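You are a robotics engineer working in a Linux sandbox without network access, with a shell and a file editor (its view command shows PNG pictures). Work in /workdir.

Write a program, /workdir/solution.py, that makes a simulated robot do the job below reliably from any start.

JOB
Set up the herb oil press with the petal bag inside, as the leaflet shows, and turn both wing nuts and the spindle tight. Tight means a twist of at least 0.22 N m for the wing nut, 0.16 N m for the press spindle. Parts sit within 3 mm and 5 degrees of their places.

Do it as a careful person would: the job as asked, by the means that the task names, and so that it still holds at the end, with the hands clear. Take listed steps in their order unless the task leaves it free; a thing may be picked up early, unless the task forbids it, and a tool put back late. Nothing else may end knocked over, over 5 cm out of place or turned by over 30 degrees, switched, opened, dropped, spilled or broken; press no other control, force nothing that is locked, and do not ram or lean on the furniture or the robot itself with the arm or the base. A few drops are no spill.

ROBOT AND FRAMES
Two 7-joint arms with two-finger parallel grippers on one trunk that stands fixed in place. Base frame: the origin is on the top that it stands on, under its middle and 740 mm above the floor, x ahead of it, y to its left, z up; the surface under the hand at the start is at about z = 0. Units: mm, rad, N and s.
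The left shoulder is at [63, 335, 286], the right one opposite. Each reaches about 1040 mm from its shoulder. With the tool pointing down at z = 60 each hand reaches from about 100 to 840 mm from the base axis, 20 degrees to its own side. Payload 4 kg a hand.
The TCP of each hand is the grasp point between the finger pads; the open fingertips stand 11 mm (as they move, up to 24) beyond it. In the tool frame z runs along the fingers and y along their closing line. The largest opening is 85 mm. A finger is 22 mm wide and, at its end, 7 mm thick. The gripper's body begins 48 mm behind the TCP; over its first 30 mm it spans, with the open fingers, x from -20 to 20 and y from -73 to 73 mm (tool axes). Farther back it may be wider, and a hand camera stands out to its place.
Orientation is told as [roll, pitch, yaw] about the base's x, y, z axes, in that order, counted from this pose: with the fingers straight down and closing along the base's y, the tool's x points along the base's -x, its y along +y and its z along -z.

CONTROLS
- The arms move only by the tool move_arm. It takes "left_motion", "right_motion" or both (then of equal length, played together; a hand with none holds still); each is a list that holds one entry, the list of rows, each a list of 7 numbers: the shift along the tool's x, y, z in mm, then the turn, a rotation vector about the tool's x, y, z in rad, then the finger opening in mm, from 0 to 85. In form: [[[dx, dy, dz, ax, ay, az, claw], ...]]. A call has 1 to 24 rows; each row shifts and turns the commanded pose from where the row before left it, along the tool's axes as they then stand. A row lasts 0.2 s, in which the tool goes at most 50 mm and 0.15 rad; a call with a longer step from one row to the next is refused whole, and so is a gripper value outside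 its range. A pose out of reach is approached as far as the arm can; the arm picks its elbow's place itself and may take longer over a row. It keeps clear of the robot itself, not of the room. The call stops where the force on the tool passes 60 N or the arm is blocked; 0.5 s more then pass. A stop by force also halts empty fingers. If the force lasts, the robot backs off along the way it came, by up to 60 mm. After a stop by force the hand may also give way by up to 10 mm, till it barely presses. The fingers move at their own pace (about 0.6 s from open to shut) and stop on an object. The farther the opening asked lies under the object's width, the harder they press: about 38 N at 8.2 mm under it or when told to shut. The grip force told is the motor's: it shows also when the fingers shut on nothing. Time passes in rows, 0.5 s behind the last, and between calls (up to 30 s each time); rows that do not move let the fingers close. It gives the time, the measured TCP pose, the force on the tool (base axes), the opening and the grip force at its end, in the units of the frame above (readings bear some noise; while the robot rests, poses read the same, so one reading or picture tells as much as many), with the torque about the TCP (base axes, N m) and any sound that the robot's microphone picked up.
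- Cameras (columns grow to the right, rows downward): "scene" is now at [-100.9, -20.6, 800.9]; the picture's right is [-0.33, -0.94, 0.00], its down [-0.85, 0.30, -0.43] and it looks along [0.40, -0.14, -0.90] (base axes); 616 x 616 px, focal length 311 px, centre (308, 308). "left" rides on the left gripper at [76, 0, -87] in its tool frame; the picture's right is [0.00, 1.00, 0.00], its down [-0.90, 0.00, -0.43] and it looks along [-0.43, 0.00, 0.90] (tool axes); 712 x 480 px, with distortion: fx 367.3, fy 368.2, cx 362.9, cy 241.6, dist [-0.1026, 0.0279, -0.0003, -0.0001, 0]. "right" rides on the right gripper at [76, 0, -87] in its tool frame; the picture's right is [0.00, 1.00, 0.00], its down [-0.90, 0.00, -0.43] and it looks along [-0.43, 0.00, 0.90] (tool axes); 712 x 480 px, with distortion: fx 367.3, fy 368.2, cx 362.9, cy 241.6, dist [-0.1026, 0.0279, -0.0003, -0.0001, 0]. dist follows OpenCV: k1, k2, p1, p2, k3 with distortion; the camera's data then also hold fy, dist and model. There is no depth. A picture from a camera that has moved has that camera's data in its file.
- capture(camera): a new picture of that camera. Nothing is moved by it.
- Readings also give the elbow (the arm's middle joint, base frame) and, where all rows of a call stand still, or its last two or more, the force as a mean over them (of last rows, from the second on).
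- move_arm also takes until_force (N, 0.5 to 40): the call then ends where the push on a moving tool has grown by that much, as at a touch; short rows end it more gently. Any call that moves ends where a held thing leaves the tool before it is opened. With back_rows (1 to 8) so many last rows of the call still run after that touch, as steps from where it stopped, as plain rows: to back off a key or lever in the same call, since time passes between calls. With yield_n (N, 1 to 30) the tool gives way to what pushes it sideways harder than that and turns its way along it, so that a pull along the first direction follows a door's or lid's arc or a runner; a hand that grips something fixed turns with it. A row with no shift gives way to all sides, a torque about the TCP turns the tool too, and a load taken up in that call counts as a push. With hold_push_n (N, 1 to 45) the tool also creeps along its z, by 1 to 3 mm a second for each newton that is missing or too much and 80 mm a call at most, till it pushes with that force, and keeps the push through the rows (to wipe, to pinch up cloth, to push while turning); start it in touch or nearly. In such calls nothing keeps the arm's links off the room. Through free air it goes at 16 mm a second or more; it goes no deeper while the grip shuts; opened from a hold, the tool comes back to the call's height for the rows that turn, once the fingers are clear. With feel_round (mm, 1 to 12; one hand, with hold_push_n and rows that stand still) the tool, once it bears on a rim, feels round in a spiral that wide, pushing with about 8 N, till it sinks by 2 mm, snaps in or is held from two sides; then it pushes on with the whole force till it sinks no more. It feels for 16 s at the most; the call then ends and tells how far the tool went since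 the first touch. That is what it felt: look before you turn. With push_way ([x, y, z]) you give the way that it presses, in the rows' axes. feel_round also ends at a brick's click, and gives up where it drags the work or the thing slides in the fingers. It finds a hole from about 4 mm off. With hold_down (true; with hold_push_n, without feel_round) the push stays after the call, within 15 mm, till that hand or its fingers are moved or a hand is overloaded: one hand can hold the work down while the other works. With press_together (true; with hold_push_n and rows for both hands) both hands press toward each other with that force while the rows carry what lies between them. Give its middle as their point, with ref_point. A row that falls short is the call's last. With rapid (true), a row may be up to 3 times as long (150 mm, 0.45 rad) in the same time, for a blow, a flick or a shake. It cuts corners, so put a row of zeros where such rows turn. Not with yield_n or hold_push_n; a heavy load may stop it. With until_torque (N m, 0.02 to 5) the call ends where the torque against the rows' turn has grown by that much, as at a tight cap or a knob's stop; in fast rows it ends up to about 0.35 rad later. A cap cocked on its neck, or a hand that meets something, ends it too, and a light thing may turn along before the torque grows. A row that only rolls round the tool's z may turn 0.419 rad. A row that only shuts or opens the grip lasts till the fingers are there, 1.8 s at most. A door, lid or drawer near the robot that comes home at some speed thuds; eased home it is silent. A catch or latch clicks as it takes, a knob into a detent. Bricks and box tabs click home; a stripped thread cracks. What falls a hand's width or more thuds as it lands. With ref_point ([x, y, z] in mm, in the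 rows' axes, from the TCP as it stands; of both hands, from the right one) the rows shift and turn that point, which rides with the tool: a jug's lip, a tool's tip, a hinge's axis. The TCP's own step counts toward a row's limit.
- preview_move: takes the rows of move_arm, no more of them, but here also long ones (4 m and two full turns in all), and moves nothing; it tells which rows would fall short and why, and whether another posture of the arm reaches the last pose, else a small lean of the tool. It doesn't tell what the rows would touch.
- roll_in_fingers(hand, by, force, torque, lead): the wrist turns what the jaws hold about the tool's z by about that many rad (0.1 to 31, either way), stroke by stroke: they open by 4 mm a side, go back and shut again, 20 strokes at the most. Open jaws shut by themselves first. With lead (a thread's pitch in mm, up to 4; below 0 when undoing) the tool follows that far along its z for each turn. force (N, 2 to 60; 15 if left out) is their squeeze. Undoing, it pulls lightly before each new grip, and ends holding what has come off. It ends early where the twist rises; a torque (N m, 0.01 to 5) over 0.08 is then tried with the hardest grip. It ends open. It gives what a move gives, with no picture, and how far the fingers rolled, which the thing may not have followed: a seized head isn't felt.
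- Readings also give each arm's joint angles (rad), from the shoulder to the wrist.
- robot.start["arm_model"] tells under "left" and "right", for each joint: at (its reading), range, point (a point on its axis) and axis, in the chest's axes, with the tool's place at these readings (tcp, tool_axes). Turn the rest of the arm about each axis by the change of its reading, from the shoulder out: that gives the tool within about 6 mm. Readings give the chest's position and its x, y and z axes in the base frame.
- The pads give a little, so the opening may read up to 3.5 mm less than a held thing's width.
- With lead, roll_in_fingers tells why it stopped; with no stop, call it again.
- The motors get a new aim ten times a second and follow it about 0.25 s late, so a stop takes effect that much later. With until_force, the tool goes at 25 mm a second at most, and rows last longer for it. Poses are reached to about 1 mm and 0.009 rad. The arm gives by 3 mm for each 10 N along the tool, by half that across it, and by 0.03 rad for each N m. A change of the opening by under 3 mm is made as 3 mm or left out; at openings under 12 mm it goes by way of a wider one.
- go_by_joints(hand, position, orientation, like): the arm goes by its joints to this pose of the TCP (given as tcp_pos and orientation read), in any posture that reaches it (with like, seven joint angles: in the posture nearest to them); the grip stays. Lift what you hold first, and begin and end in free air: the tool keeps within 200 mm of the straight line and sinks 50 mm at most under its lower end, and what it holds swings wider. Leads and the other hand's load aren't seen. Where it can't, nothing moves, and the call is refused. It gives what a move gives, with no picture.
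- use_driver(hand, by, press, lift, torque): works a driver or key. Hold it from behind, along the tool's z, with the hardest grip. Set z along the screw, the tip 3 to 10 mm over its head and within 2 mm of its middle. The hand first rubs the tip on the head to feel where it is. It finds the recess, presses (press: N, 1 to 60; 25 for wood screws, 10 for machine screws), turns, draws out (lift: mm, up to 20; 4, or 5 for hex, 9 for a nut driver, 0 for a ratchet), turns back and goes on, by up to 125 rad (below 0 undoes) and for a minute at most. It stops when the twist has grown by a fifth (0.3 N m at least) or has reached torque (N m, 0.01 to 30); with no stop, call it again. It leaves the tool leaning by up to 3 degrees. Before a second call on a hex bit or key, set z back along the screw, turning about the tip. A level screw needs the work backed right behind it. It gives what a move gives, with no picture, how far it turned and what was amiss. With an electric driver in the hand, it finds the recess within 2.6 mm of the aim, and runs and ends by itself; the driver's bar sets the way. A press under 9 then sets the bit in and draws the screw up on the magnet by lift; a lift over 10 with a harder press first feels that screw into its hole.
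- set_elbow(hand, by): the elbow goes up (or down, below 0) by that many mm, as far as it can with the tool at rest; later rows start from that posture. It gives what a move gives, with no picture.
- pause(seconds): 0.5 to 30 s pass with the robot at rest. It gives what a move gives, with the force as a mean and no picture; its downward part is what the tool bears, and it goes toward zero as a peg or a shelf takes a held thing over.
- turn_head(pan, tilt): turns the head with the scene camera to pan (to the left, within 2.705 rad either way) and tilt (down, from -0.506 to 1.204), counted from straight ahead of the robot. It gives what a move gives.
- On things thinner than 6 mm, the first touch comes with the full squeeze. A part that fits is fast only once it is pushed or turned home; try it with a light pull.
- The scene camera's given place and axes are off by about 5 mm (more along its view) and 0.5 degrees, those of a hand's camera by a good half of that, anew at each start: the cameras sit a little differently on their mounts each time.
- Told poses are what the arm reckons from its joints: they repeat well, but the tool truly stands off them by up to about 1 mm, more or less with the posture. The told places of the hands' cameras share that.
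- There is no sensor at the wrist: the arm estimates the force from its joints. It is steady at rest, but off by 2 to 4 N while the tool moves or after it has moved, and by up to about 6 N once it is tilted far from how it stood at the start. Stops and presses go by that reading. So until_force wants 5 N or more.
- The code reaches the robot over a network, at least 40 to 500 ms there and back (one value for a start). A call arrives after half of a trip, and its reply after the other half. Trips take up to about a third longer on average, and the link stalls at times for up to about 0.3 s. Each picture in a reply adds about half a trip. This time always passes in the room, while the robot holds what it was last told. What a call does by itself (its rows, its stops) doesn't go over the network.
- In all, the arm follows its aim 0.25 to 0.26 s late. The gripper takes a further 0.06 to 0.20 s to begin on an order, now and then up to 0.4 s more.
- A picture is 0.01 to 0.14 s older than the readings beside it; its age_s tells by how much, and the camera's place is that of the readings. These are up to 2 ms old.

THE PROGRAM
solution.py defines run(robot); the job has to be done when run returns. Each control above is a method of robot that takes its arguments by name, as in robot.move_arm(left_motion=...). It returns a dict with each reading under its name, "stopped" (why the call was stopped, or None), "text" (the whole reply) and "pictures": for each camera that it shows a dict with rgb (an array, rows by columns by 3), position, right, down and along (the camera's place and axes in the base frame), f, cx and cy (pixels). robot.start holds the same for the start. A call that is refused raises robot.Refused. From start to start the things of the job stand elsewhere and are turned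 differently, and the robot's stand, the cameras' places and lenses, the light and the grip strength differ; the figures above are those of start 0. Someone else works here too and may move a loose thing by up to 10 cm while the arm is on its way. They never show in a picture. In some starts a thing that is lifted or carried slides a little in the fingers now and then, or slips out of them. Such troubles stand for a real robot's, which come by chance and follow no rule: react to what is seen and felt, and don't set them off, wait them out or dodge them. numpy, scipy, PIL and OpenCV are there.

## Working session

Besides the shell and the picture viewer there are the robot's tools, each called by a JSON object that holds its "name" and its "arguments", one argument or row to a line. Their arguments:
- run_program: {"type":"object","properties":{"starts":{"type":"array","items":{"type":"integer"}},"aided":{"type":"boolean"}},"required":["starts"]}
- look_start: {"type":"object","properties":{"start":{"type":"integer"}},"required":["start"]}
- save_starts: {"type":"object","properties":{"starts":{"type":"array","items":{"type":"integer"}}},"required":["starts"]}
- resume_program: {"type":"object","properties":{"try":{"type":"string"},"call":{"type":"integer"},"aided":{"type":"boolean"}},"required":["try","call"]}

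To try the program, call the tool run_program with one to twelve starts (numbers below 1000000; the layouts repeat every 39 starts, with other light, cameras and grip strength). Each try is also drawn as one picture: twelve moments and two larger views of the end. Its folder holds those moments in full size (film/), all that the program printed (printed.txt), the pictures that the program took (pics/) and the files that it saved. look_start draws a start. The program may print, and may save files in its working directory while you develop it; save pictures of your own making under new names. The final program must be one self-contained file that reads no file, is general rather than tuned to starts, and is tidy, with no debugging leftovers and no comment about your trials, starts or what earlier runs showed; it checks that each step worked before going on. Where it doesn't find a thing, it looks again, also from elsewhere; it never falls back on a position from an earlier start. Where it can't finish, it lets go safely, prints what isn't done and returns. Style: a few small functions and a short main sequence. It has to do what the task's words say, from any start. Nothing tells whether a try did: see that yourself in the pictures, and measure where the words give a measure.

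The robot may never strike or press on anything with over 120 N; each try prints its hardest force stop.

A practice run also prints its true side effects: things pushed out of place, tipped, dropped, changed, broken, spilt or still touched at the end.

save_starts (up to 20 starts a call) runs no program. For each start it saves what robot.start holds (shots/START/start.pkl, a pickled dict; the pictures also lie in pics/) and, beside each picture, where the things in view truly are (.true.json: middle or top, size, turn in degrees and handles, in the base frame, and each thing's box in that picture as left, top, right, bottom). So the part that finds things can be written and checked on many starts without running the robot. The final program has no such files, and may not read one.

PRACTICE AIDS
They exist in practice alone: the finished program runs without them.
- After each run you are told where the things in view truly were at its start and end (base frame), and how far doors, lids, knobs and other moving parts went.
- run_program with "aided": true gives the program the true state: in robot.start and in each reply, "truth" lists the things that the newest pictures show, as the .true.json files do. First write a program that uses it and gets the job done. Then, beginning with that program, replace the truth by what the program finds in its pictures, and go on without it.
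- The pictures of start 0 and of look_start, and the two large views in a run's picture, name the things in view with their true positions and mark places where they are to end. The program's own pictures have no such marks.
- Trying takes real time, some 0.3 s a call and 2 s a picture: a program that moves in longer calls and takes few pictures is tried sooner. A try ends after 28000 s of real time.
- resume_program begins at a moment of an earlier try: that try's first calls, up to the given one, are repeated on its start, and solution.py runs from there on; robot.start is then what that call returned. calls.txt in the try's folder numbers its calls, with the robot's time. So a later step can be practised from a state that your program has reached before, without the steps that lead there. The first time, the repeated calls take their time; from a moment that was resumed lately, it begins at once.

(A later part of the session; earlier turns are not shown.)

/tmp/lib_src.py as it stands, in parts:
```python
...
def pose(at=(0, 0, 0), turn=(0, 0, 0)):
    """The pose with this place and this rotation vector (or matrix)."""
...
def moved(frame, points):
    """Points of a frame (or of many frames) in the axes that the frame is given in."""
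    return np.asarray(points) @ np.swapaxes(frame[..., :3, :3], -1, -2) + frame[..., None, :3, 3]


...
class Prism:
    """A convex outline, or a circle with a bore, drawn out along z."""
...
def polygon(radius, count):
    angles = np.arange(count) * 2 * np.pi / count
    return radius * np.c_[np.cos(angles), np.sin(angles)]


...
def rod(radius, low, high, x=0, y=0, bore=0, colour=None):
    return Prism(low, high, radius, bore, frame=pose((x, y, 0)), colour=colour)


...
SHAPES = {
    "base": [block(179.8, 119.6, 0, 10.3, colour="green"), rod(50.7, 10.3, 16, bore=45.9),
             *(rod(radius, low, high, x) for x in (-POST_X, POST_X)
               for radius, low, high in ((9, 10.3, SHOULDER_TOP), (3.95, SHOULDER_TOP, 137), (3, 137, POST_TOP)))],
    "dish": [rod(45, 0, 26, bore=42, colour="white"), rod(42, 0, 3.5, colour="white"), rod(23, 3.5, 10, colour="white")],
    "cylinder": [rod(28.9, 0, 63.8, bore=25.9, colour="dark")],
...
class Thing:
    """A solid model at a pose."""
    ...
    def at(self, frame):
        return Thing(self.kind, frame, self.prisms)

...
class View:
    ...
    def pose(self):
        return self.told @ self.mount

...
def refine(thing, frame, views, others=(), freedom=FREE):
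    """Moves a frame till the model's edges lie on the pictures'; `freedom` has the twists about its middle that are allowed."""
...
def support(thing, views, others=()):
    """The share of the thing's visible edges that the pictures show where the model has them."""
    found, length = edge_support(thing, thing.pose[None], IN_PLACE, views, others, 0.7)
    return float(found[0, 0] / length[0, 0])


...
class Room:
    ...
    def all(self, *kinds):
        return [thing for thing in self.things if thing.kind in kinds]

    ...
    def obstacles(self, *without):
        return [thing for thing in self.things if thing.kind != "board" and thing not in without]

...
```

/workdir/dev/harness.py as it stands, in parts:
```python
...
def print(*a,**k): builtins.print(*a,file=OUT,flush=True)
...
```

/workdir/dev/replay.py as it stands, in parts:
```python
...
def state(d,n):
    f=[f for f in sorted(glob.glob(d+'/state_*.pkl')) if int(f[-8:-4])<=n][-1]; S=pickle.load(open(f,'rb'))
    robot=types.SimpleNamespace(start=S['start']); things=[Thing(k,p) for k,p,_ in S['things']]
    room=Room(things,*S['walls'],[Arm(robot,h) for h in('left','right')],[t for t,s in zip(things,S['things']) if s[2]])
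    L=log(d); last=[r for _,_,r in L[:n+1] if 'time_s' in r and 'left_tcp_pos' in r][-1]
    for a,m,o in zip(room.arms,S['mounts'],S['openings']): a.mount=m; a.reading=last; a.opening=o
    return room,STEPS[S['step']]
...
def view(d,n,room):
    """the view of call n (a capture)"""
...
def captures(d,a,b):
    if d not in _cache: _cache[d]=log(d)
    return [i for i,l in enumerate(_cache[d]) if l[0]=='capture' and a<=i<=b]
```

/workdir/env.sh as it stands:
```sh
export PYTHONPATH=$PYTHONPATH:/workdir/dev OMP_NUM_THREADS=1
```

View /workdir/v/a.png

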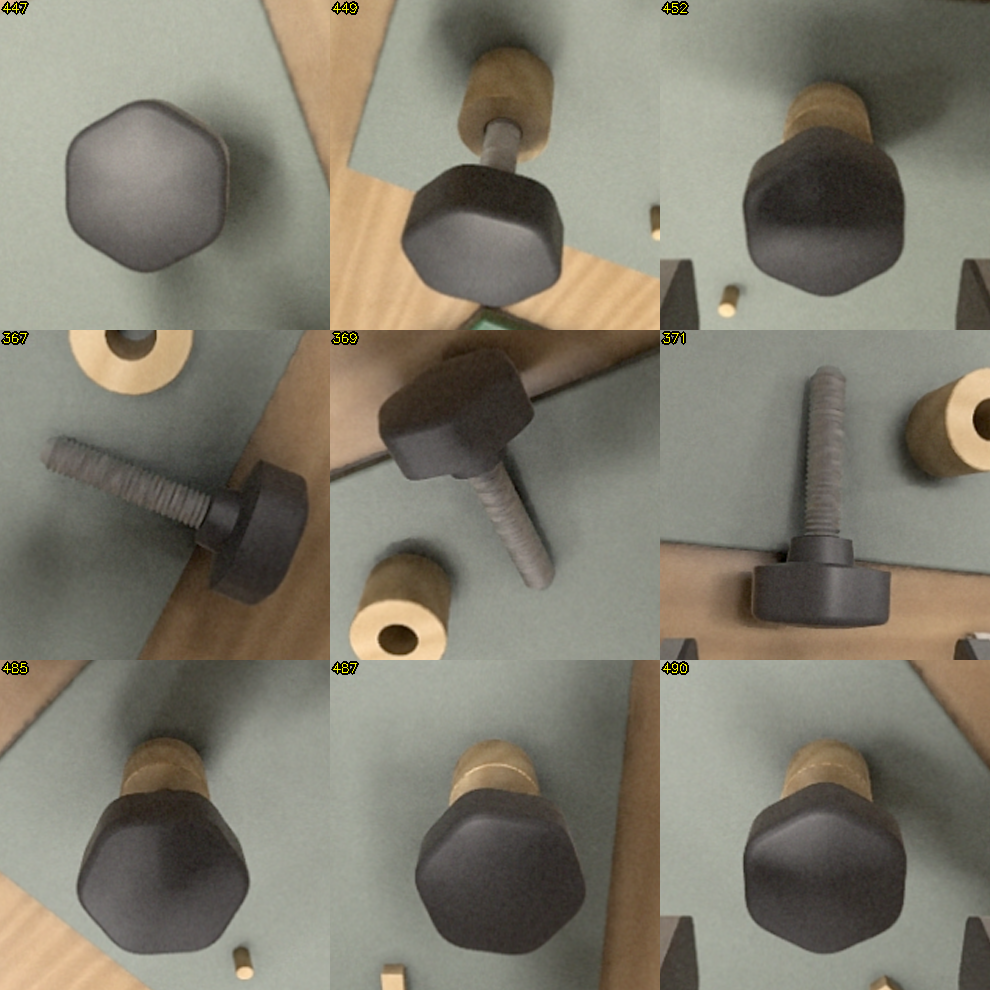

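```bash
cd /workdir; . ./env.sh; cat > /tmp/t17.py <<'E'
from replay import *
cases=[]
for d,ns in (('runs/021_start27',[(430,432),(447,449),(491,494),(531,534),(572,576)]),('runs/021_start1',[(367,369),(418,420),(462,465),(485,487),(530,534)])):
    for a,b in ns:
        room,step=state(d,b); th=room.all('spindle')[0]; V=[view(d,n,room) for n in captures(d,a,b)[-2:]]
        t=[t for t in V[-1].truth if 'spindle' in t['name']][0]; cases.append((room,th,V,t))
def hexa(r,e,n=12):
    a=np.arange(n)*2*np.pi/n; return polygon(1,n)*(r+e*np.cos(6*a))[:,None]
sh=[rod(5.8,0,56),rod(10,56,64.3,colour='dark')]
for name,pr in dict(old=SHAPES['spindle'],round=sh+[rod(22.3,64.3,81.7,colour='dark')],round2=sh+[rod(22.3,64,82.5,colour='dark')],round3=sh+[rod(22,64,83,colour='dark')],
     twelve=sh+[Prism(64,82.5,outline=hexa(22.5,.7),colour='dark')],eighteen=sh+[Prism(64,82.5,outline=hexa(22.3,.8,24),colour='dark')],tip=[rod(4.5,0,2),rod(5.8,2,56),sh[1],rod(22.3,64,82.5,colour='dark')]).items():
    o=name
    for room,th,V,t in cases:
        x=Thing('spindle',th.pose,pr); oth=room.obstacles(th)
        f=max([x.at(refine(x,refine(x,th.pose@pose(turn=a*Z),V,oth),V,oth)) for a in (0,.35,.7)],key=lambda f:support(f,V,oth))
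        o+=f" {support(f,V,oth):.2f}/{np.linalg.norm(moved(f.pose,[42*Z])[0]-t['centre']):.1f}/{np.degrees(np.arccos(f.pose[2,2]))-t['tilt']:.0f}"
    print(o)
E
python3 /tmp/t17.py; grep -A3 "^  #37[5-8] " runs/021_start1/log.txt | grep "^  #37" | sort -u | cut -c1-330; grep "set_elbow" runs/021_start*/log.txt | cut -c1-260
```

```text
old 0.66/2.1/-1 0.55/2.7/2 0.53/2.6/3 0.55/0.5/0 0.53/4.1/6 0.58/0.8/-2 0.59/1.0/-2 0.57/0.5/2 0.50/1.7/3 0.54/1.5/1
round 0.66/2.3/4 0.71/4.4/5 0.73/1.8/7 0.69/2.1/4 0.68/1.3/2 0.61/0.8/-0 0.59/0.8/2 0.58/0.5/2 0.70/4.5/8 0.69/0.8/3
round2 0.64/1.8/-1 0.64/6.3/7 0.69/2.4/8 0.63/1.1/2 0.63/5.1/8 0.59/1.3/-0 0.59/0.7/1 0.56/1.0/2 0.67/4.9/8 0.66/5.4/9
round3 0.64/1.4/-1 0.69/6.4/8 0.72/2.9/8 0.65/1.3/2 0.69/3.6/8 0.57/1.5/-1 0.58/0.8/0 0.57/1.1/4 0.65/6.7/13 0.69/6.0/10
twelve 0.65/1.5/-0 0.71/4.9/6 0.75/1.9/5 0.66/3.1/3 0.71/2.2/4 0.58/1.2/-1 0.57/1.0/1 0.56/0.9/1 0.73/2.6/5 0.74/3.6/6
eighteen 0.63/1.3/0 0.73/2.0/1 0.75/2.0/2 0.67/3.3/4 0.72/4.5/8 0.56/1.4/0 0.58/0.9/0 0.57/1.0/1 0.75/2.3/1 0.70/2.1/1
tip 0.64/1.2/1 0.64/6.3/7 0.69/2.7/9 0.63/1.1/2 0.63/5.2/9 0.59/1.3/-0 0.61/0.9/1 0.55/1.2/1 0.67/2.8/2 0.66/5.6/10
  #375 t778.1 r 1  p[423.7,-286.2,38.3] o[0.181,0.41,0.122] F[-0.5,6.0,1.2] Tz0.31 op35.0/45.6 g21.2 q[0.6,1.0,1.0,1.7,-0.8,1.4,-2.3]   [1.0|976]
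  #376 t779.5 r 4  p[422.9,-286.7,82.9] o[0.18,0.408,0.122] F[0.0,4.9,-1.4] Tz0.02 op35.0/45.6 g21.7 q[0.6,0.9,1.0,1.7,-0.7,1.4,-2.4]   [1.5|977]
  #377 t782.0 r set_elbow {'by': 194.13} p[423.5,-285.9,83.1] o[0.185,0.407,0.126] F[-0.3,4.6,1.0] Tz0.16 op/45.6 g21.6 q[0.1,0.7,0.1,1.7,-0.2,1.2,-2.9]   [2.2|980]
  #378 t786.6 r 20  p[363.5,-252.3,140.8] o[0.293,-0.967,1.808] F[-1.3,5.6,-1.0] Tz0.23 op35.0/45.6 g21.4 q[-0.6,0.9,-0.6,1.8,-0.3,1.3,-0.9] stopped in row 20 (right hand): the arm was blocked (upper arm on something outside); the commanded pose is now the measured one {'the right upper arm leant on something,up to 29 N': '','st
  #379 t787.7 l 1  p[317.8,335.2,490.0] o[0.001,0.003,-3.138] F[-0.8,-0.4,-0.2] Tz-0.01 op42.0/42.0 g0.1 q[0.1,-0.1,0.1,1.4,0.0,1.9,-0.0]  {'the right upper arm leant on something,up to 12 N': '','stops so far': 1} [1.2|986]
runs/021_start1/log.txt:  #17 t37.2 l set_elbow {'by': 64.18} p[232.6,-3.5,198.3] o[-0.001,0.004,-1.995] F[0.1,0.8,-0.1] Tz0.04 op/85.2 g0.0 q[0.7,0.3,-0.6,1.9,0.2,1.0,-2.5]   [0.7|35]
runs/021_start1/log.txt:  #20 t42.0 l set_elbow {'by': 124.61} p[232.0,-4.2,199.8] o[-0.002,0.004,2.796] F[0.2,1.6,0.6] Tz0.02 op/85.2 g0.0 q[0.7,0.3,-0.5,1.9,0.2,1.0,-0.9]   [1.3|39]
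runs/021_start1/log.txt:  #23 t46.6 l set_elbow {'by': 104.43} p[232.4,-4.5,199.7] o[0.003,0.003,1.283] F[0.0,0.6,0.1] Tz-0.11 op/85.2 g0.0 q[0.7,0.3,-0.6,1.9,0.2,1.0,0.6]   [0.8|43]
runs/021_start1/log.txt:  #36 t71.8 r set_elbow {'by': 64.97} p[240.0,3.2,201.3] o[0.004,0.002,0.183] F[2.0,1.5,-0.5] Tz0.08 op/85.2 g0.0 q[0.6,0.3,-0.6,1.9,0.2,1.0,2.0]   [0.7|69]
runs/021_start1/log.txt:  #82 t164.9 l set_elbow {'by': 126.58} p[238.4,1.0,124.5] o[0.0,0.002,1.051] F[-0.5,0.7,-0.2] Tz-0.05 op/68.4 g0.1 q[0.8,0.4,-0.3,2.0,0.2,0.7,0.8]   [6.7|197]
runs/021_start1/log.txt:  #114 t238.0 l set_elbow {'by': 144.79} p[436.4,300.7,79.0] o[0.456,0.85,-1.714] F[1.1,0.7,0.2] Tz0.15 op/45.2 g11.0 q[0.7,0.8,-0.2,2.3,1.5,1.1,2.8]   [1.4|287]
runs/021_start1/log.txt:  #140 t279.8 l set_elbow {'by': 64.64} p[239.7,2.6,151.1] o[0.001,-0.003,2.484] F[-1.2,1.1,-0.3] Tz0.03 op/54.8 g0.1 q[0.7,0.4,-0.5,2.0,0.3,0.8,-0.7]   [2.7|334]
runs/021_start1/log.txt:  #145 t291.1 l set_elbow {'by': 61.64} p[350.1,179.5,78.6] o[0.005,-0.007,-0.787] F[-1.7,0.6,-0.6] Tz0.07 op/84.8 g0.0 q[0.8,0.5,0.5,2.2,-0.4,0.5,-2.4]   [2.6|346]
runs/021_start1/log.txt:  #163 t318.0 r set_elbow {'by': 93.12} p[264.3,-287.7,83.0] o[-0.047,-0.344,2.759] F[0.0,4.2,0.6] Tz0.21 op/85.2 g0.0 q[0.3,0.5,0.5,2.3,-0.5,0.8,0.1]   [1.3|376]
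runs/021_start1/log.txt:  #187 t368.8 r set_elbow {'by': 100.24} p[306.2,-108.6,57.2] o[-0.002,-0.005,1.96] F[0.4,3.7,0.3] Tz-0.11 op/84.8 g0.0 q[1.1,0.5,0.5,2.2,-0.6,0.5,-1.3]   [4.4|450]
runs/021_start1/log.txt:  #196 t385.0 r set_elbow {'by': 198.31} p[311.3,-145.4,66.0] o[0.007,1.049,-1.564] F[-0.5,5.5,0.3] Tz0.02 op/17.2 g19.7 q[-0.1,1.0,0.3,2.4,-1.4,1.2,-2.8]   [2.2|467]
runs/021_start1/log.txt:  #207 t405.9 r set_elbow {'by': 100.24} p[255.5,40.3,150.2] o[0.002,-0.524,2.084] F[0.2,4.7,-0.3] Tz0.17 op/27.6 g0.0 q[0.8,0.4,0.2,2.1,-0.9,0.8,-1.0]   [1.9|494]
runs/021_start1/log.txt:  #212 t415.2 r set_elbow {'by': 60.56} p[334.0,-418.6,149.2] o[-0.001,-0.004,1.182] F[1.4,4.5,0.0] Tz0.01 op/85.2 g0.1 q[0.3,0.2,0.8,2.3,-0.3,0.7,-1.3]   [1.2|502]
runs/021_start1/log.txt:  #303 t621.0 r set_elbow {'by': 185.75} p[450.6,-354.5,59.6] o[0.007,0.782,1.567] F[3.5,2.5,2.5] Tz-0.52 op/51.6 g0.0 q[0.7,0.9,0.3,1.9,0.6,0.9,-2.5]   [1.7|753]
runs/021_start1/log.txt:  #308 t628.9 r set_elbow {'by': 70.92} p[440.5,-388.9,58.3] o[0.326,-0.127,-2.773] F[1.0,1.8,2.1] Tz-0.14 op/85.2 g0.0 q[-0.0,0.6,-0.2,2.1,0.8,0.7,-0.4]   [1.6|762]
runs/021_start1/log.txt:  #324 t652.2 r set_elbow {'by': 75.02} p[238.0,71.4,202.3] o[0.0,0.0,-2.882] F[0.6,4.2,0.6] Tz-0.26 op/28.0 g0.0 q[0.8,0.5,-0.5,1.7,0.2,1.1,-1.1]   [1.0|797]
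runs/021_start1/log.txt:  #363 t755.9 r set_elbow {'by': 65.27} p[347.7,-232.6,69.6] o[-0.004,-0.002,2.752] F[1.4,3.6,0.5] Tz0.11 op/85.2 g0.1 q[0.7,0.5,0.5,2.3,-0.5,0.5,-0.2]   [1.2|952]
runs/021_start1/log.txt:  #377 t782.0 r set_elbow {'by': 194.13} p[423.5,-285.9,83.1] o[0.185,0.407,0.126] F[-0.3,4.6,1.0] Tz0.16 op/45.6 g21.6 q[0.1,0.7,0.1,1.7,-0.2,1.2,-2.9]   [2.2|980]
runs/021_start1/log.txt:  #382 t792.2 r set_elbow {'by': 104.44} p[363.4,-252.5,244.5] o[0.295,-0.965,1.808] F[-1.1,4.7,-0.1] Tz0.3 op/45.6 g21.1 q[-0.4,0.6,-0.2,1.7,-0.5,1.6,-0.7]  {'stops so far': 1} [1.4|990]
runs/021_start1/log.txt:  #461 t960.5 r set_elbow {'by': 60.54} p[347.4,-238.6,70.9] o[-0.004,-0.002,-3.14] F[1.5,3.4,1.0] Tz0.02 op/85.2 g0.1 q[0.4,0.4,0.1,2.3,-0.1,0.4,-0.2]  {'stops so far': 1} [1.2|1142]
runs/021_start1/log.txt:  #466 t969.7 r set_elbow {'by': 102.11} p[383.1,-288.2,104.0] o[0.0,-0.004,0.78] F[0.0,3.5,0.5] Tz0.16 op/85.2 g0.1 q[0.6,0.4,0.6,2.2,-0.4,0.6,-2.1]  {'stops so far': 1} [2.0|1152]
runs/021_start1/log.txt:  #474 t978.7 r set_elbow {'by': 106.79} p[423.9,-286.4,80.9] o[0.337,0.416,0.213] F[-0.8,5.4,-0.2] Tz0.26 op/45.2 g21.3 q[0.1,0.8,0.3,1.7,-0.4,1.3,-2.6]  {'stops so far': 1} [1.3|1161]
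runs/021_start1/log.txt:  #483 t992.9 r set_elbow {'by': 79.57} p[388.3,-281.8,111.4] o[-0.002,-1.044,2.171] F[0.1,3.7,1.4] Tz0.36 op/55.6 g0.0 q[-0.5,1.0,-0.2,1.6,-0.4,1.4,-0.5]  {'stops so far': 1} [0.9|1176]
runs/021_start1/log.txt:  #488 t1003.2 r set_elbow {'by': 91.81} p[358.2,-232.8,135.1] o[0.005,0.0,-1.573] F[0.7,1.2,-1.2] Tz-0.11 op/85.2 g0.1 q[-0.1,0.3,-0.5,2.2,0.3,0.7,1.0]  {'stops so far': 1} [1.6|1187]
runs/021_start1/log.txt:  #508 t1031.4 l set_elbow {'by': 86.86} p[271.7,246.7,313.3] o[-0.003,-0.004,0.871] F[0.7,-0.2,-0.2] Tz-0.05 op/85.2 g0.0 q[1.1,-0.3,0.6,2.0,0.1,1.3,1.7]  {'stops so far': 1} [0.8|1214]
runs/021_start1/log.txt:  #523 t1062.8 r set_elbow {'by': 69.56} p[304.9,-334.7,312.8] o[0.0,-0.002,1.257] F[1.1,1.0,1.7] Tz0.05 op/85.2 g0.1 q[-1.0,-0.2,-0.8,2.0,-0.1,1.3,-1.6]  {'stops so far': 1} [0.9|1248]
runs/021_start1/log.txt:  #528 t1072.8 r set_elbow {'by': 77.95} p[282.6,-234.3,313.1] o[-0.002,0.003,-0.826] F[2.8,3.4,1.0] Tz0.01 op/85.2 g0.1 q[-0.5,-0.2,-0.7,2.0,-0.1,1.3,2.1]  {'stops so far': 1} [2.0|1260]
runs/021_start1/log.txt:  #531 t1076.7 r set_elbow {'by': 84.51} p[354.9,-233.7,135.6] o[0.002,0.0,-0.791] F[0.8,3.5,2.4] Tz0.05 op/85.2 g0.0 q[0.1,0.3,-0.3,2.2,0.1,0.7,1.9]  {'stops so far': 1} [1.7|1264]
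runs/021_start1/log.txt:  #553 t1115.5 l set_elbow {'by': 119.27} p[270.7,246.4,314.8] o[0.004,0.0,0.873] F[-1.0,1.1,0.6] Tz-0.03 op/85.2 g0.0 q[0.7,-0.2,0.3,2.0,0.1,1.3,1.8]  {'stops so far': 1} [2.1|1309]
runs/021_start1/log.txt:  #576 t1164.1 r set_elbow {'by': 62.58} p[362.6,-241.8,134.8] o[0.0,0.0,2.358] F[1.3,2.3,0.4] Tz-0.05 op/85.2 g0.0 q[0.8,0.3,0.6,2.2,-0.3,0.7,-0.7]  {'stops so far': 1} [1.3|1356]
runs/021_start1/log.txt:  #619 t1241.0 r set_elbow {'by': 105.47} p[362.5,-243.6,135.2] o[-0.002,0.0,1.967] F[1.1,3.9,0.2] Tz-0.05 op/84.8 g0.1 q[0.8,0.3,0.7,2.2,-0.3,0.7,-1.1]  {'stops so far': 1} [2.6|1431]
runs/021_start1/log.txt:  #638 t1269.9 l set_elbow {'by': 114.03} p[271.7,247.2,312.7] o[0.002,-0.001,0.874] F[2.3,0.1,-1.5] Tz0.01 op/85.2 g0.1 q[1.0,-0.2,0.5,2.0,0.1,1.3,1.7]  {'stops so far': 1} [1.6|1468]
runs/021_start27/log.txt:  #21 t51.6 l set_elbow {'by': 75.5} p[344.3,52.7,200.3] o[0.003,0.001,1.621] F[-0.4,0.2,-0.9] Tz0.0 op/85.1 g0.0 q[0.4,0.4,-0.5,1.8,0.2,1.0,0.5]   [1.0|44]
runs/021_start27/log.txt:  #31 t76.5 r set_elbow {'by': 64.79} p[398.6,-182.8,312.5] o[0.005,0.0,-0.761] F[0.8,0.0,1.5] Tz0.0 op/85.1 g0.0 q[-0.3,0.2,-0.9,1.7,0.2,1.3,1.8]   [1.0|69]
runs/021_start27/log.txt:  #34 t81.7 r set_elbow {'by': 145.81} p[325.7,45.6,200.0] o[-0.002,0.004,0.066] F[-0.1,0.5,1.8] Tz0.17 op/85.1 g0.0 q[0.7,0.5,-0.4,1.6,0.2,1.1,2.1]   [1.8|73]
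runs/021_start27/log.txt:  #62 t148.1 l set_elbow {'by': 77.4} p[327.8,2.2,95.6] o[0.006,-0.098,3.03] F[-0.6,0.5,-1.3] Tz0.16 op/14.8 g0.1 q[0.6,0.6,-0.4,1.8,0.2,0.8,-0.9]   [2.1|164]
runs/021_start27/log.txt:  #71 t166.6 l set_elbow {'by': 73.52} p[384.1,386.6,170.9] o[0.0,-0.002,1.574] F[-1.0,1.5,-0.7] Tz0.01 op/84.7 g0.2 q[-0.3,0.2,-0.2,2.1,0.1,0.8,1.7]   [1.6|181]
runs/021_start27/log.txt:  #120 t288.7 l set_elbow {'by': 112.85} p[454.0,495.3,69.8] o[0.0,0.005,3.14] F[-0.3,0.7,-0.2] Tz0.04 op/85.1 g0.0 q[-0.2,0.6,0.3,1.9,-0.3,0.7,0.7]   [1.7|310]
runs/021_start27/log.txt:  #128 t305.5 l set_elbow {'by': 287.69} p[469.0,471.1,75.6] o[-0.602,1.04,-2.07] F[-0.3,0.6,-3.1] Tz0.08 op/43.7 g9.8 q[0.4,1.0,0.1,1.7,0.9,1.3,-2.4]   [2.8|323]
runs/021_start27/log.txt:  #138 t325.1 l set_elbow {'by': 121.73} p[345.1,59.3,150.7] o[0.0,-0.386,-2.506] F[-0.8,1.1,-0.4] Tz0.19 op/55.5 g0.0 q[0.2,0.5,-0.4,1.8,-0.2,1.0,-1.1]   [2.6|346]
runs/021_start27/log.txt:  #143 t338.9 l set_elbow {'by': 137.48} p[402.4,281.5,80.1] o[-0.004,0.002,1.576] F[-1.7,-0.3,0.1] Tz0.05 op/85.1 g0.0 q[-0.2,0.5,-0.5,2.1,0.4,0.6,1.0]   [3.3|359]
runs/021_start27/log.txt:  #153 t352.4 l set_elbow {'by': 77.76} p[402.3,269.7,107.4] o[0.005,0.008,1.562] F[-1.9,-0.6,-0.1] Tz-0.05 op/20.0 g36.1 q[-0.2,0.4,-0.4,2.1,0.3,0.6,1.1]   [1.2|372]
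runs/021_start27/log.txt:  #168 t392.6 r set_elbow {'by': 106.42} p[407.5,-111.7,81.9] o[0.003,0.0,1.178] F[-0.4,0.3,0.9] Tz0.14 op/85.1 g0.1 q[0.8,0.6,0.4,2.0,-0.4,0.7,-2.2]   [3.2|425]
runs/021_start27/log.txt:  #185 t424.3 r set_elbow {'by': 81.29} p[406.9,-251.7,76.3] o[0.222,0.274,1.21] F[-0.5,-0.8,1.2] Tz0.04 op/84.7 g0.0 q[0.5,0.7,0.3,1.8,-0.1,1.0,-2.1]   [1.2|464]
runs/021_start27/log.txt:  #188 t433.6 r set_elbow {'by': 68.52} p[392.3,-264.9,83.0] o[0.051,-0.342,-2.758] F[0.1,-0.6,1.7] Tz-0.03 op/84.7 g0.1 q[0.1,0.7,-0.3,1.9,0.3,1.0,-0.1]   [2.1|474]
runs/021_start27/log.txt:  #205 t461.6 r set_elbow {'by': 78.23} p[256.8,52.9,162.3] o[0.002,-0.002,-2.204] F[-1.5,0.4,0.7] Tz0.07 op/27.8 g0.1 q[0.8,0.5,-0.4,1.8,0.2,0.9,-0.4]   [2.0|507]
runs/021_start27/log.txt:  #229 t515.5 r set_elbow {'by': 103.73} p[436.4,-270.1,69.3] o[0.007,0.002,-1.576] F[-0.7,0.1,1.6] Tz0.01 op/84.7 g0.0 q[-0.1,0.6,-0.4,2.0,0.4,0.6,1.0]   [5.3|569]
runs/021_start27/log.txt:  #244 t552.2 r set_elbow {'by': 69.76} p[568.1,-367.6,71.0] o[0.002,-0.009,-1.29] F[-1.9,0.1,2.9] Tz0.11 op/52.2 g0.1 q[-0.2,0.8,-0.2,1.6,0.2,0.8,1.7]   [6.4|610]
runs/021_start27/log.txt:  #249 t563.8 r set_elbow {'by': 62.39} p[559.3,-367.3,57.9] o[-0.003,0.002,2.752] F[-0.3,0.6,1.2] Tz0.08 op/85.1 g0.0 q[-0.0,0.7,0.1,1.6,-0.1,0.8,-0.2]   [2.9|623]
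runs/021_start27/log.txt:  #257 t578.8 r set_elbow {'by': 199.4} p[565.9,-358.7,68.8] o[-0.023,0.909,1.815] F[-1.7,-1.4,1.0] Tz0.16 op/41.4 g36.2 q[0.6,0.9,0.3,1.7,0.9,0.9,-2.5]   [2.2|636]
runs/021_start27/log.txt:  #265 t596.5 r set_elbow {'by': 61.51} p[549.0,-307.2,62.2] o[0.0,-0.658,-1.04] F[-0.2,0.4,1.0] Tz-0.13 op/51.1 g0.0 q[0.4,0.8,-0.0,1.9,1.1,0.8,0.7]   [1.5|655]
runs/021_start27/log.txt:  #270 t608.4 r set_elbow {'by': 70.64} p[569.3,-330.6,59.5] o[-0.002,-0.002,1.575] F[-0.6,0.9,1.4] Tz-0.02 op/85.1 g0.0 q[0.2,0.8,0.3,1.6,-0.3,0.8,-1.3]   [2.0|667]
runs/021_start27/log.txt:  #278 t622.2 r set_elbow {'by': 68.6} p[571.2,-344.2,71.2] o[-0.003,0.004,-2.355] F[-0.8,-0.7,0.7] Tz0.04 op/18.1 g35.4 q[-0.2,0.8,-0.3,1.6,0.2,0.8,0.6]   [1.3|678]
runs/021_start27/log.txt:  #330 t771.1 r set_elbow {'by': 60.77} p[405.5,-168.1,66.8] o[0.312,-0.17,-1.602] F[-1.4,-2.4,0.4] Tz0.12 op/85.1 g0.1 q[1.0,0.6,0.4,2.2,0.4,0.3,0.5]   [4.5|889]
runs/021_start27/log.txt:  #340 t788.2 r set_elbow {'by': 77.79} p[419.3,-168.0,80.4] o[0.017,-0.007,2.836] F[0.1,0.3,-0.4] Tz-0.01 op/19.6 g43.5 q[0.7,0.6,0.4,2.0,-0.3,0.7,-0.4]   [1.9|905]
runs/021_start27/log.txt:  #352 t814.1 r set_elbow {'by': 80.66} p[580.0,-377.1,56.8] o[-0.002,-0.003,-0.398] F[-0.3,-0.5,1.2] Tz-0.02 op/85.1 g0.0 q[-0.2,0.8,-0.3,1.6,0.3,0.8,2.6]   [5.3|943]
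runs/021_start27/log.txt:  #361 t836.3 r set_elbow {'by': 300.1} p[565.3,-362.5,68.7] o[0.004,0.89,1.986] F[-1.9,-0.5,0.7] Tz0.13 op/41.4 g38.3 q[0.6,0.9,0.3,1.9,1.1,0.8,-2.5]   [3.7|966]
runs/021_start27/log.txt:  #369 t853.1 r set_elbow {'by': 74.05} p[549.1,-305.6,60.4] o[-0.003,-0.653,-1.056] F[-0.1,-2.0,1.9] Tz0.06 op/52.2 g0.1 q[0.4,0.8,-0.1,1.9,1.1,0.8,0.7]   [1.1|981]
runs/021_start27/log.txt:  #374 t864.6 r set_elbow {'by': 64.4} p[569.6,-329.6,59.8] o[0.002,-0.007,1.569] F[0.1,-1.5,2.0] Tz0.13 op/85.1 g0.2 q[0.2,0.8,0.4,1.6,-0.4,0.8,-1.3]   [1.3|991]
runs/021_start27/log.txt:  #450 t1067.0 r set_elbow {'by': 71.71} p[461.9,-221.5,129.1] o[-0.141,-0.321,1.988] F[0.8,0.8,0.7] Tz0.09 op/85.1 g0.0 q[0.2,0.5,0.2,2.0,-0.6,0.8,-0.7]   [1.8|1210]
runs/021_start27/log.txt:  #466 t1093.2 l set_elbow {'by': 63.26} p[326.0,45.9,259.4] o[0.0,0.002,1.124] F[-1.0,1.7,-0.3] Tz0.11 op/84.7 g0.0 q[0.3,0.3,-0.6,1.7,0.2,1.2,1.0]   [1.3|1234]
runs/021_start27/log.txt:  #482 t1132.1 r set_elbow {'by': 61.34} p[414.0,-149.3,312.5] o[0.007,0.003,-0.693] F[0.4,-0.4,1.7] Tz0.01 op/85.1 g0.1 q[-0.1,0.3,-0.7,1.6,0.2,1.3,1.8]   [1.3|1277]
runs/021_start27/log.txt:  #492 t1155.8 r set_elbow {'by': 97.18} p[454.7,-184.9,134.2] o[-0.004,0.0,-0.785] F[1.1,-0.6,0.9] Tz-0.01 op/85.1 g0.1 q[0.1,0.5,-0.4,1.8,0.2,0.8,1.8]   [1.7|1303]
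runs/021_start27/log.txt:  #535 t1257.7 l set_elbow {'by': 119.01} p[458.7,-153.8,128.0] o[0.004,-0.356,-1.571] F[-1.1,1.6,0.3] Tz0.08 op/85.1 g0.1 q[0.9,0.8,0.3,1.4,-0.7,0.9,-1.9]   [2.2|1392]
runs/021_start27/log.txt:  #561 t1313.1 r set_elbow {'by': 90.13} p[514.1,-165.7,313.4] o[-0.001,-0.003,-2.779] F[-0.6,-0.9,1.6] Tz0.01 op/85.1 g0.0 q[0.2,0.4,-0.2,1.3,0.1,1.4,-0.1]   [2.0|1454]
runs/021_start27/log.txt:  #573 t1341.6 r set_elbow {'by': 94.0} p[453.5,-183.8,134.8] o[0.0,0.003,-0.792] F[-0.9,0.5,2.3] Tz0.12 op/85.1 g0.2 q[0.1,0.5,-0.4,1.8,0.2,0.8,1.8]   [2.1|1487]
runs/021_start27/log.txt:  #577 t1351.9 r set_elbow {'by': 77.49} p[460.6,-192.1,135.6] o[0.003,0.0,1.962] F[-1.2,0.4,0.8] Tz0.04 op/85.1 g0.1 q[0.7,0.5,0.5,1.9,-0.3,0.9,-1.2]   [1.8|1499]
runs/021_start27/log.txt:  #599 t1391.6 l set_elbow {'by': 63.31} p[451.0,335.8,312.7] o[0.0,-0.005,-3.136] F[-2.0,1.5,-0.7] Tz0.07 op/85.1 g0.1 q[0.6,0.3,0.8,1.6,-0.2,1.4,0.2]   [1.2|1541]
runs/021_start27/log.txt:  #617 t1439.9 l set_elbow {'by': 142.27} p[317.0,335.6,490.2] o[0.005,-0.005,3.14] F[-2.2,1.8,-0.6] Tz0.06 op/85.1 g0.0 q[0.9,-0.2,0.7,1.4,0.1,1.9,-0.1]   [2.0|1588]
runs/021_start27/log.txt:  #622 t1453.8 l set_elbow {'by': 130.67} p[462.4,-156.1,128.8] o[0.149,-0.322,-1.996] F[-1.2,1.3,-0.4] Tz0.12 op/85.1 g0.1 q[0.9,0.8,0.2,1.4,-0.5,0.8,-1.6]   [2.4|1601]
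runs/021_start27/log.txt:  #648 t1508.5 r set_elbow {'by': 84.75} p[515.6,-167.1,312.4] o[0.005,-0.003,-2.787] F[-1.6,-0.3,1.0] Tz0.06 op/85.1 g0.0 q[0.1,0.5,-0.4,1.3,0.2,1.4,-0.1]   [1.2|1646]
runs/021_start27/log.txt:  #651 t1514.8 r set_elbow {'by': 81.64} p[412.6,-149.7,313.0] o[0.0,-0.002,-0.693] F[-0.7,-0.5,1.5] Tz0.02 op/85.1 g0.0 q[-0.0,0.3,-0.6,1.6,0.2,1.3,1.8]   [1.0|1650]
runs/021_start27/log.txt:  #661 t1539.0 r set_elbow {'by': 101.89} p[453.6,-184.3,134.7] o[0.004,0.006,-0.391] F[-1.8,0.2,0.7] Tz0.01 op/85.1 g0.1 q[0.3,0.5,-0.1,1.9,0.1,0.8,2.3]   [1.4|1670]
runs/021_start27/log.txt:  #664 t1546.5 r set_elbow {'by': 67.79} p[464.4,-186.1,134.9] o[0.0,0.002,-2.747] F[-1.4,-0.4,0.8] Tz0.03 op/85.1 g0.2 q[0.6,0.5,0.4,1.8,-0.3,0.8,0.3]   [1.6|1676]
runs/021_start27/log.txt:  #701 t1630.3 l set_elbow {'by': 75.68} p[317.0,334.7,489.8] o[-0.002,0.002,3.141] F[0.0,1.0,-1.1] Tz0.05 op/85.1 g0.1 q[1.0,-0.2,0.8,1.4,0.2,1.9,-0.2]   [1.2|1762]
runs/021_start27/log.txt:  #704 t1637.4 l set_elbow {'by': 94.0} p[464.9,-160.7,131.8] o[0.325,0.132,2.772] F[-0.4,-0.2,-0.4] Tz0.07 op/85.1 g0.1 q[0.8,0.8,0.1,1.4,-0.4,0.8,-0.1]   [2.1|1771]
runs/021_start27/log.txt:  #707 t1645.2 l set_elbow {'by': 95.1} p[458.6,-153.8,129.1] o[-0.138,-0.318,-1.157] F[-1.7,-0.2,-0.4] Tz0.09 op/85.1 g0.0 q[1.0,0.8,0.4,1.4,-0.7,0.9,-2.2]   [2.4|1780]
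runs/021_start35/log.txt:  #19 t42.5 l set_elbow {'by': 95.13} p[244.1,-100.5,200.4] o[0.005,0.0,2.719] F[1.2,0.1,-1.1] Tz-0.08 op/85.2 g0.1 q[0.9,0.5,-0.4,1.6,0.2,1.1,-0.9]   [1.0|39]
runs/021_start35/log.txt:  #22 t47.4 l set_elbow {'by': 116.72} p[244.1,-100.5,200.3] o[-0.002,-0.003,1.213] F[0.9,-0.3,0.3] Tz-0.15 op/85.2 g0.1 q[1.0,0.5,-0.3,1.6,0.2,1.1,0.6]   [0.9|43]
runs/021_start35/log.txt:  #45 t105.3 r set_elbow {'by': 145.79} p[240.1,136.5,101.8] o[-0.342,-0.089,-2.337] F[2.4,-0.4,-1.6] Tz-0.01 op/85.2 g0.0 q[0.9,0.7,-0.1,1.6,-0.4,0.9,0.0]   [3.1|116]
runs/021_start35/log.txt:  #67 t142.8 l set_elbow {'by': 74.98} p[241.1,258.6,121.2] o[0.096,0.335,0.803] F[-0.2,-0.3,0.6] Tz-0.08 op/85.2 g0.0 q[-0.4,0.4,-0.6,2.3,-0.0,0.8,2.2]   [2.4|166]
runs/021_start35/log.txt:  #109 t223.2 l set_elbow {'by': 60.73} p[249.6,264.9,117.4] o[0.174,-0.3,3.12] F[-0.8,-0.6,0.6] Tz-0.05 op/85.2 g0.1 q[0.5,0.3,0.6,2.3,-0.4,0.9,0.4]   [0.6|251]
runs/021_start35/log.txt:  #140 t281.9 r set_elbow {'by': 81.83} p[380.2,135.0,95.7] o[0.002,0.002,-1.126] F[-0.4,0.4,-2.7] Tz-0.05 op/44.9 g11.4 q[0.8,0.8,-0.3,1.3,0.2,1.0,0.9]   [0.9|317]
runs/021_start35/log.txt:  #151 t303.3 l set_elbow {'by': 81.96} p[323.0,334.4,490.7] o[-0.002,0.007,3.136] F[2.0,-0.6,0.1] Tz-0.12 op/85.2 g0.2 q[0.2,-0.1,0.2,1.4,0.0,1.9,-0.0]   [1.8|339]
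runs/021_start35/log.txt:  #156 t317.3 l set_elbow {'by': 108.2} p[428.4,230.8,75.5] o[0.0,-0.004,0.394] F[0.4,-0.6,0.6] Tz-0.23 op/85.2 g0.1 q[0.0,0.6,-0.3,2.0,0.3,0.6,2.2]   [3.3|355]
runs/021_start35/log.txt:  #164 t325.7 l set_elbow {'by': 68.19} p[427.4,225.5,103.2] o[0.124,0.276,0.419] F[-0.1,0.5,-0.4] Tz-0.02 op/19.9 g19.3 q[0.0,0.7,-0.3,1.7,0.1,1.1,2.4]   [1.4|363]
runs/021_start35/log.txt:  #192 t374.6 l set_elbow {'by': 71.66} p[242.2,-95.5,222.2] o[0.0,-0.237,-0.717] F[-0.7,-0.9,0.5] Tz-0.09 op/19.6 g19.5 q[1.1,0.3,-0.2,1.8,0.3,0.8,2.4]   [2.0|442]
runs/021_start35/log.txt:  #225 t439.6 r set_elbow {'by': 88.37} p[284.5,-423.5,314.2] o[-0.007,-0.004,0.887] F[-0.2,1.1,-1.6] Tz0.05 op/85.2 g0.1 q[-1.2,-0.2,-0.6,2.0,-0.1,1.3,-1.7]   [1.1|500]
runs/021_start35/log.txt:  #233 t462.0 l set_elbow {'by': 110.26} p[484.7,256.0,68.1] o[-0.003,-0.007,2.756] F[1.5,0.3,1.0] Tz-0.09 op/85.2 g0.1 q[0.4,0.6,0.4,1.9,-0.3,0.7,0.5]   [1.3|526]
runs/021_start35/log.txt:  #236 t471.3 l set_elbow {'by': 60.89} p[507.9,253.5,69.8] o[0.004,-0.002,0.389] F[0.7,-1.9,-0.2] Tz-0.18 op/85.2 g0.1 q[0.1,0.7,-0.1,1.8,0.1,0.7,2.5]   [2.5|536]
runs/021_start35/log.txt:  #253 t501.2 r set_elbow {'by': 73.0} p[319.7,-335.9,490.3] o[0.0,0.0,3.138] F[1.4,1.1,-2.3] Tz0.09 op/85.2 g0.0 q[-1.3,-0.2,-1.0,1.3,-0.1,1.9,0.3]   [0.6|566]
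runs/021_start35/log.txt:  #256 t506.4 r set_elbow {'by': 156.69} p[289.5,-406.7,82.4] o[0.178,-0.304,3.116] F[1.0,1.5,-3.3] Tz-0.02 op/85.2 g0.1 q[-0.4,0.5,-0.4,2.2,0.5,0.8,-0.4]   [1.2|570]
runs/021_start35/log.txt:  #295 t570.3 r set_elbow {'by': 70.04} p[237.5,-27.5,158.0] o[0.0,-0.002,2.752] F[-1.0,0.9,-2.3] Tz-0.07 op/27.6 g0.1 q[0.7,0.3,-0.4,2.0,0.2,0.8,-1.6]   [1.7|650]
runs/021_start35/log.txt:  #364 t706.6 r set_elbow {'by': 157.31} p[206.3,-375.7,65.3] o[0.34,-0.047,1.175] F[0.3,1.2,-2.3] Tz-0.01 op/85.2 g0.1 q[-0.1,0.5,0.4,2.5,-0.4,0.6,-1.1]   [4.1|813]
runs/021_start35/log.txt:  #434 t858.4 r set_elbow {'by': 125.88} p[275.8,-384.5,64.8] o[0.181,-0.307,3.113] F[1.1,1.4,-4.0] Tz0.02 op/85.2 g0.1 q[-0.2,0.5,-0.3,2.3,0.5,0.7,-0.5]   [1.3|1016]
runs/021_start35/log.txt:  #453 t893.4 r set_elbow {'by': 142.47} p[359.0,-91.8,69.7] o[0.014,-0.264,-1.562] F[-0.3,3.1,-3.7] Tz-0.11 op/52.0 g0.1 q[0.6,0.7,-0.3,1.9,0.5,0.9,0.3]   [2.8|1053]
runs/021_start35/log.txt:  #456 t895.9 r set_elbow {'by': 61.88} p[361.1,-106.5,57.9] o[0.005,-0.349,-1.573] F[-0.9,3.6,-4.2] Tz0.15 op/85.2 g0.1 q[0.6,0.7,-0.3,1.8,0.5,1.0,0.3]   [0.8|1056]
runs/021_start35/log.txt:  #468 t914.9 r set_elbow {'by': 80.83} p[360.1,-110.2,69.5] o[0.003,-0.03,-1.543] F[-0.8,2.2,-1.9] Tz-0.07 op/42.0 g20.3 q[0.4,0.6,-0.3,2.1,0.3,0.6,0.6]   [1.3|1076]
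runs/021_start35/log.txt:  #486 t941.9 r set_elbow {'by': 92.38} p[359.9,-109.9,69.8] o[0.007,0.016,1.581] F[-0.7,2.8,-3.2] Tz0.01 op/42.0 g20.4 q[0.9,0.6,0.4,2.1,-0.3,0.6,-1.9]   [1.3|1106]
runs/021_start35/log.txt:  #556 t1060.3 r set_elbow {'by': 91.33} p[371.4,-111.9,55.8] o[0.002,0.0,0.004] F[0.6,1.5,-2.9] Tz-0.01 op/85.2 g0.0 q[0.4,0.6,-0.3,2.1,0.4,0.5,2.2]   [3.9|1237]
runs/021_start35/log.txt:  #574 t1088.9 r set_elbow {'by': 122.56} p[352.9,-103.8,56.5] o[-0.002,-0.002,2.358] F[0.7,3.8,-2.9] Tz0.12 op/85.2 g0.0 q[0.9,0.6,0.4,2.1,-0.4,0.5,-1.0]   [3.9|1277]
runs/021_start35/log.txt:  #582 t1098.3 r set_elbow {'by': 97.21} p[360.8,-107.1,68.4] o[0.002,0.005,1.619] F[-0.6,2.1,-3.4] Tz0.01 op/42.0 g20.5 q[0.8,0.5,0.3,2.1,-0.3,0.6,-1.9]   [2.1|1290]
runs/021_start35/log.txt:  #629 t1177.7 r set_elbow {'by': 63.37} p[349.8,-122.5,59.8] o[-0.002,-0.007,-2.356] F[0.0,3.1,-2.0] Tz0.02 op/85.2 g0.0 q[0.4,0.6,-0.4,2.1,0.4,0.5,-0.2]   [0.7|1382]
runs/021_start35/log.txt:  #632 t1185.7 r set_elbow {'by': 80.94} p[352.2,-121.3,60.0] o[-0.249,-0.248,2.39] F[0.0,1.7,-2.4] Tz0.01 op/85.2 g0.0 q[0.1,0.6,-0.3,2.3,-0.7,0.3,-0.5]   [3.0|1391]
runs/021_start35/log.txt:  #640 t1197.5 r set_elbow {'by': 74.15} p[359.1,-103.2,68.0] o[0.002,0.007,-1.525] F[0.5,3.6,-3.9] Tz0.02 op/42.0 g19.9 q[0.3,0.6,-0.4,2.1,0.4,0.6,0.6]   [1.1|1403]
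runs/021_start35/log.txt:  #647 t1207.1 r set_elbow {'by': 74.87} p[359.3,-108.2,68.5] o[0.002,0.007,-1.522] F[-0.8,3.1,-3.5] Tz0.03 op/52.0 g0.0 q[0.3,0.6,-0.4,2.1,0.4,0.6,0.6]   [3.3|1418]
runs/021_start35/log.txt:  #650 t1209.9 r set_elbow {'by': 70.21} p[360.1,-122.7,56.2] o[-0.002,0.0,-1.569] F[0.7,3.3,-3.3] Tz-0.02 op/85.2 g0.2 q[0.4,0.6,-0.2,2.1,0.3,0.5,0.7]   [1.6|1422]
runs/021_start35/log.txt:  #653 t1218.8 r set_elbow {'by': 68.47} p[352.4,-103.2,56.2] o[-0.003,0.0,2.351] F[-0.7,1.7,-2.8] Tz-0.05 op/85.2 g0.0 q[0.9,0.6,0.3,2.1,-0.3,0.5,-1.1]   [5.1|1437]
runs/021_start35/log.txt:  #661 t1228.0 r set_elbow {'by': 81.55} p[358.4,-107.9,68.3] o[-0.009,-0.005,1.639] F[0.9,4.3,-3.0] Tz0.03 op/42.0 g20.3 q[0.9,0.5,0.3,2.1,-0.3,0.5,-1.8]   [1.9|1449]
runs/021_start4/log.txt:  #19 t45.7 l set_elbow {'by': 87.18} p[238.7,-159.7,201.0] o[0.002,0.002,2.665] F[-0.4,-1.5,0.9] Tz0.1 op/85.1 g0.0 q[1.0,0.6,-0.3,1.4,0.2,1.2,-0.9]   [1.0|41]
runs/021_start4/log.txt:  #22 t50.7 l set_elbow {'by': 99.65} p[240.8,-159.5,199.8] o[0.0,0.002,1.162] F[-0.1,-1.1,1.0] Tz0.13 op/85.1 g0.1 q[1.0,0.6,-0.3,1.4,0.2,1.2,0.6]   [1.1|46]
runs/021_start4/log.txt:  #43 t102.5 r set_elbow {'by': 76.64} p[234.2,86.8,97.5] o[0.311,-0.169,1.543] F[-0.4,0.2,0.7] Tz-0.04 op/85.1 g0.1 q[0.7,0.7,-0.4,1.8,-0.2,0.7,-2.4]   [1.0|113]
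runs/021_start4/log.txt:  #50 t116.0 r set_elbow {'by': 194.8} p[252.6,88.8,141.9] o[-0.337,-0.087,-2.342] F[1.8,0.2,0.9] Tz0.11 op/85.1 g0.0 q[0.9,0.6,-0.0,1.7,-0.4,0.9,0.1]   [2.8|127]
runs/021_start4/log.txt:  #111 t253.9 l set_elbow {'by': 63.06} p[323.0,334.6,490.1] o[0.002,-0.002,-3.14] F[0.1,-2.1,-0.7] Tz-0.04 op/85.1 g0.2 q[1.1,-0.2,0.8,1.4,0.1,1.9,-0.2]   [0.7|267]
runs/021_start4/log.txt:  #116 t265.3 l set_elbow {'by': 81.88} p[362.5,119.9,313.2] o[0.004,0.0,2.518] F[0.6,-2.1,-1.2] Tz0.05 op/85.1 g0.0 q[1.1,0.2,0.6,1.7,-0.1,1.3,0.1]   [1.3|277]
runs/021_start4/log.txt:  #139 t315.1 r set_elbow {'by': 68.89} p[238.9,-147.5,260.7] o[-0.007,0.0,2.747] F[-2.1,-0.2,0.4] Tz-0.14 op/85.1 g0.1 q[-0.1,-0.1,-0.8,2.1,-0.1,1.1,-1.1]   [1.1|319]
runs/021_start4/log.txt:  #143 t325.8 l set_elbow {'by': 93.78} p[323.2,334.4,490.5] o[0.005,-0.001,3.141] F[0.6,0.8,-0.1] Tz0.09 op/85.1 g0.1 q[0.8,-0.1,0.7,1.4,0.1,1.9,-0.1]   [1.4|327]
runs/021_start4/log.txt:  #170 t386.0 r set_elbow {'by': 255.87} p[239.3,-148.1,260.1] o[-0.002,-0.003,2.747] F[0.4,-0.1,-0.1] Tz-0.04 op/85.1 g0.1 q[-0.4,-0.1,-1.1,2.1,-0.1,1.1,-1.0]   [2.0|381]
runs/021_start4/log.txt:  #174 t396.2 l set_elbow {'by': 101.16} p[323.6,333.8,490.0] o[-0.002,-0.005,3.14] F[0.8,-1.4,-1.0] Tz-0.06 op/85.1 g0.1 q[1.1,-0.2,0.9,1.4,0.1,1.9,-0.2]   [1.2|391]
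runs/021_start4/log.txt:  #179 t407.6 l set_elbow {'by': 81.76} p[362.5,120.1,313.6] o[0.002,0.0,2.524] F[-0.6,-0.3,0.2] Tz0.02 op/85.1 g0.1 q[1.2,0.2,0.7,1.7,-0.1,1.3,0.1]   [1.8|402]
runs/021_start4/log.txt:  #200 t452.3 r set_elbow {'by': 77.13} p[312.7,-368.8,312.6] o[0.002,0.004,-1.377] F[0.3,-1.0,-1.1] Tz-0.16 op/85.1 g0.1 q[-1.2,-0.2,-0.8,1.9,-0.1,1.3,2.1]   [1.0|445]
runs/021_start4/log.txt:  #203 set_elbow REFUSED 409.71393493187 is not a number from -400 to 400
runs/021_start4/log.txt:TROUBLE #203: set_elbow was refused: 409.71393493187 is not a number from -400 to 400 @ call < raise_elbow < go < views_round < find_base < recover < carry_out
runs/021_start4/log.txt:  #207 t463.5 l set_elbow {'by': 114.22} p[323.8,333.8,490.7] o[-0.007,-0.002,-3.14] F[0.8,-0.3,-0.3] Tz0.12 op/85.1 g0.1 q[1.1,-0.2,0.9,1.4,0.2,1.9,-0.2]   [1.9|458]
runs/021_start4/log.txt:  #211 t468.5 r set_elbow {'by': 149.19} p[319.2,-336.2,488.3] o[-0.007,-0.002,3.142] F[0.2,0.3,-1.1] Tz-0.22 op/85.1 g0.1 q[-1.4,-0.2,-1.0,1.3,-0.2,1.9,0.3]   [1.1|461]
```

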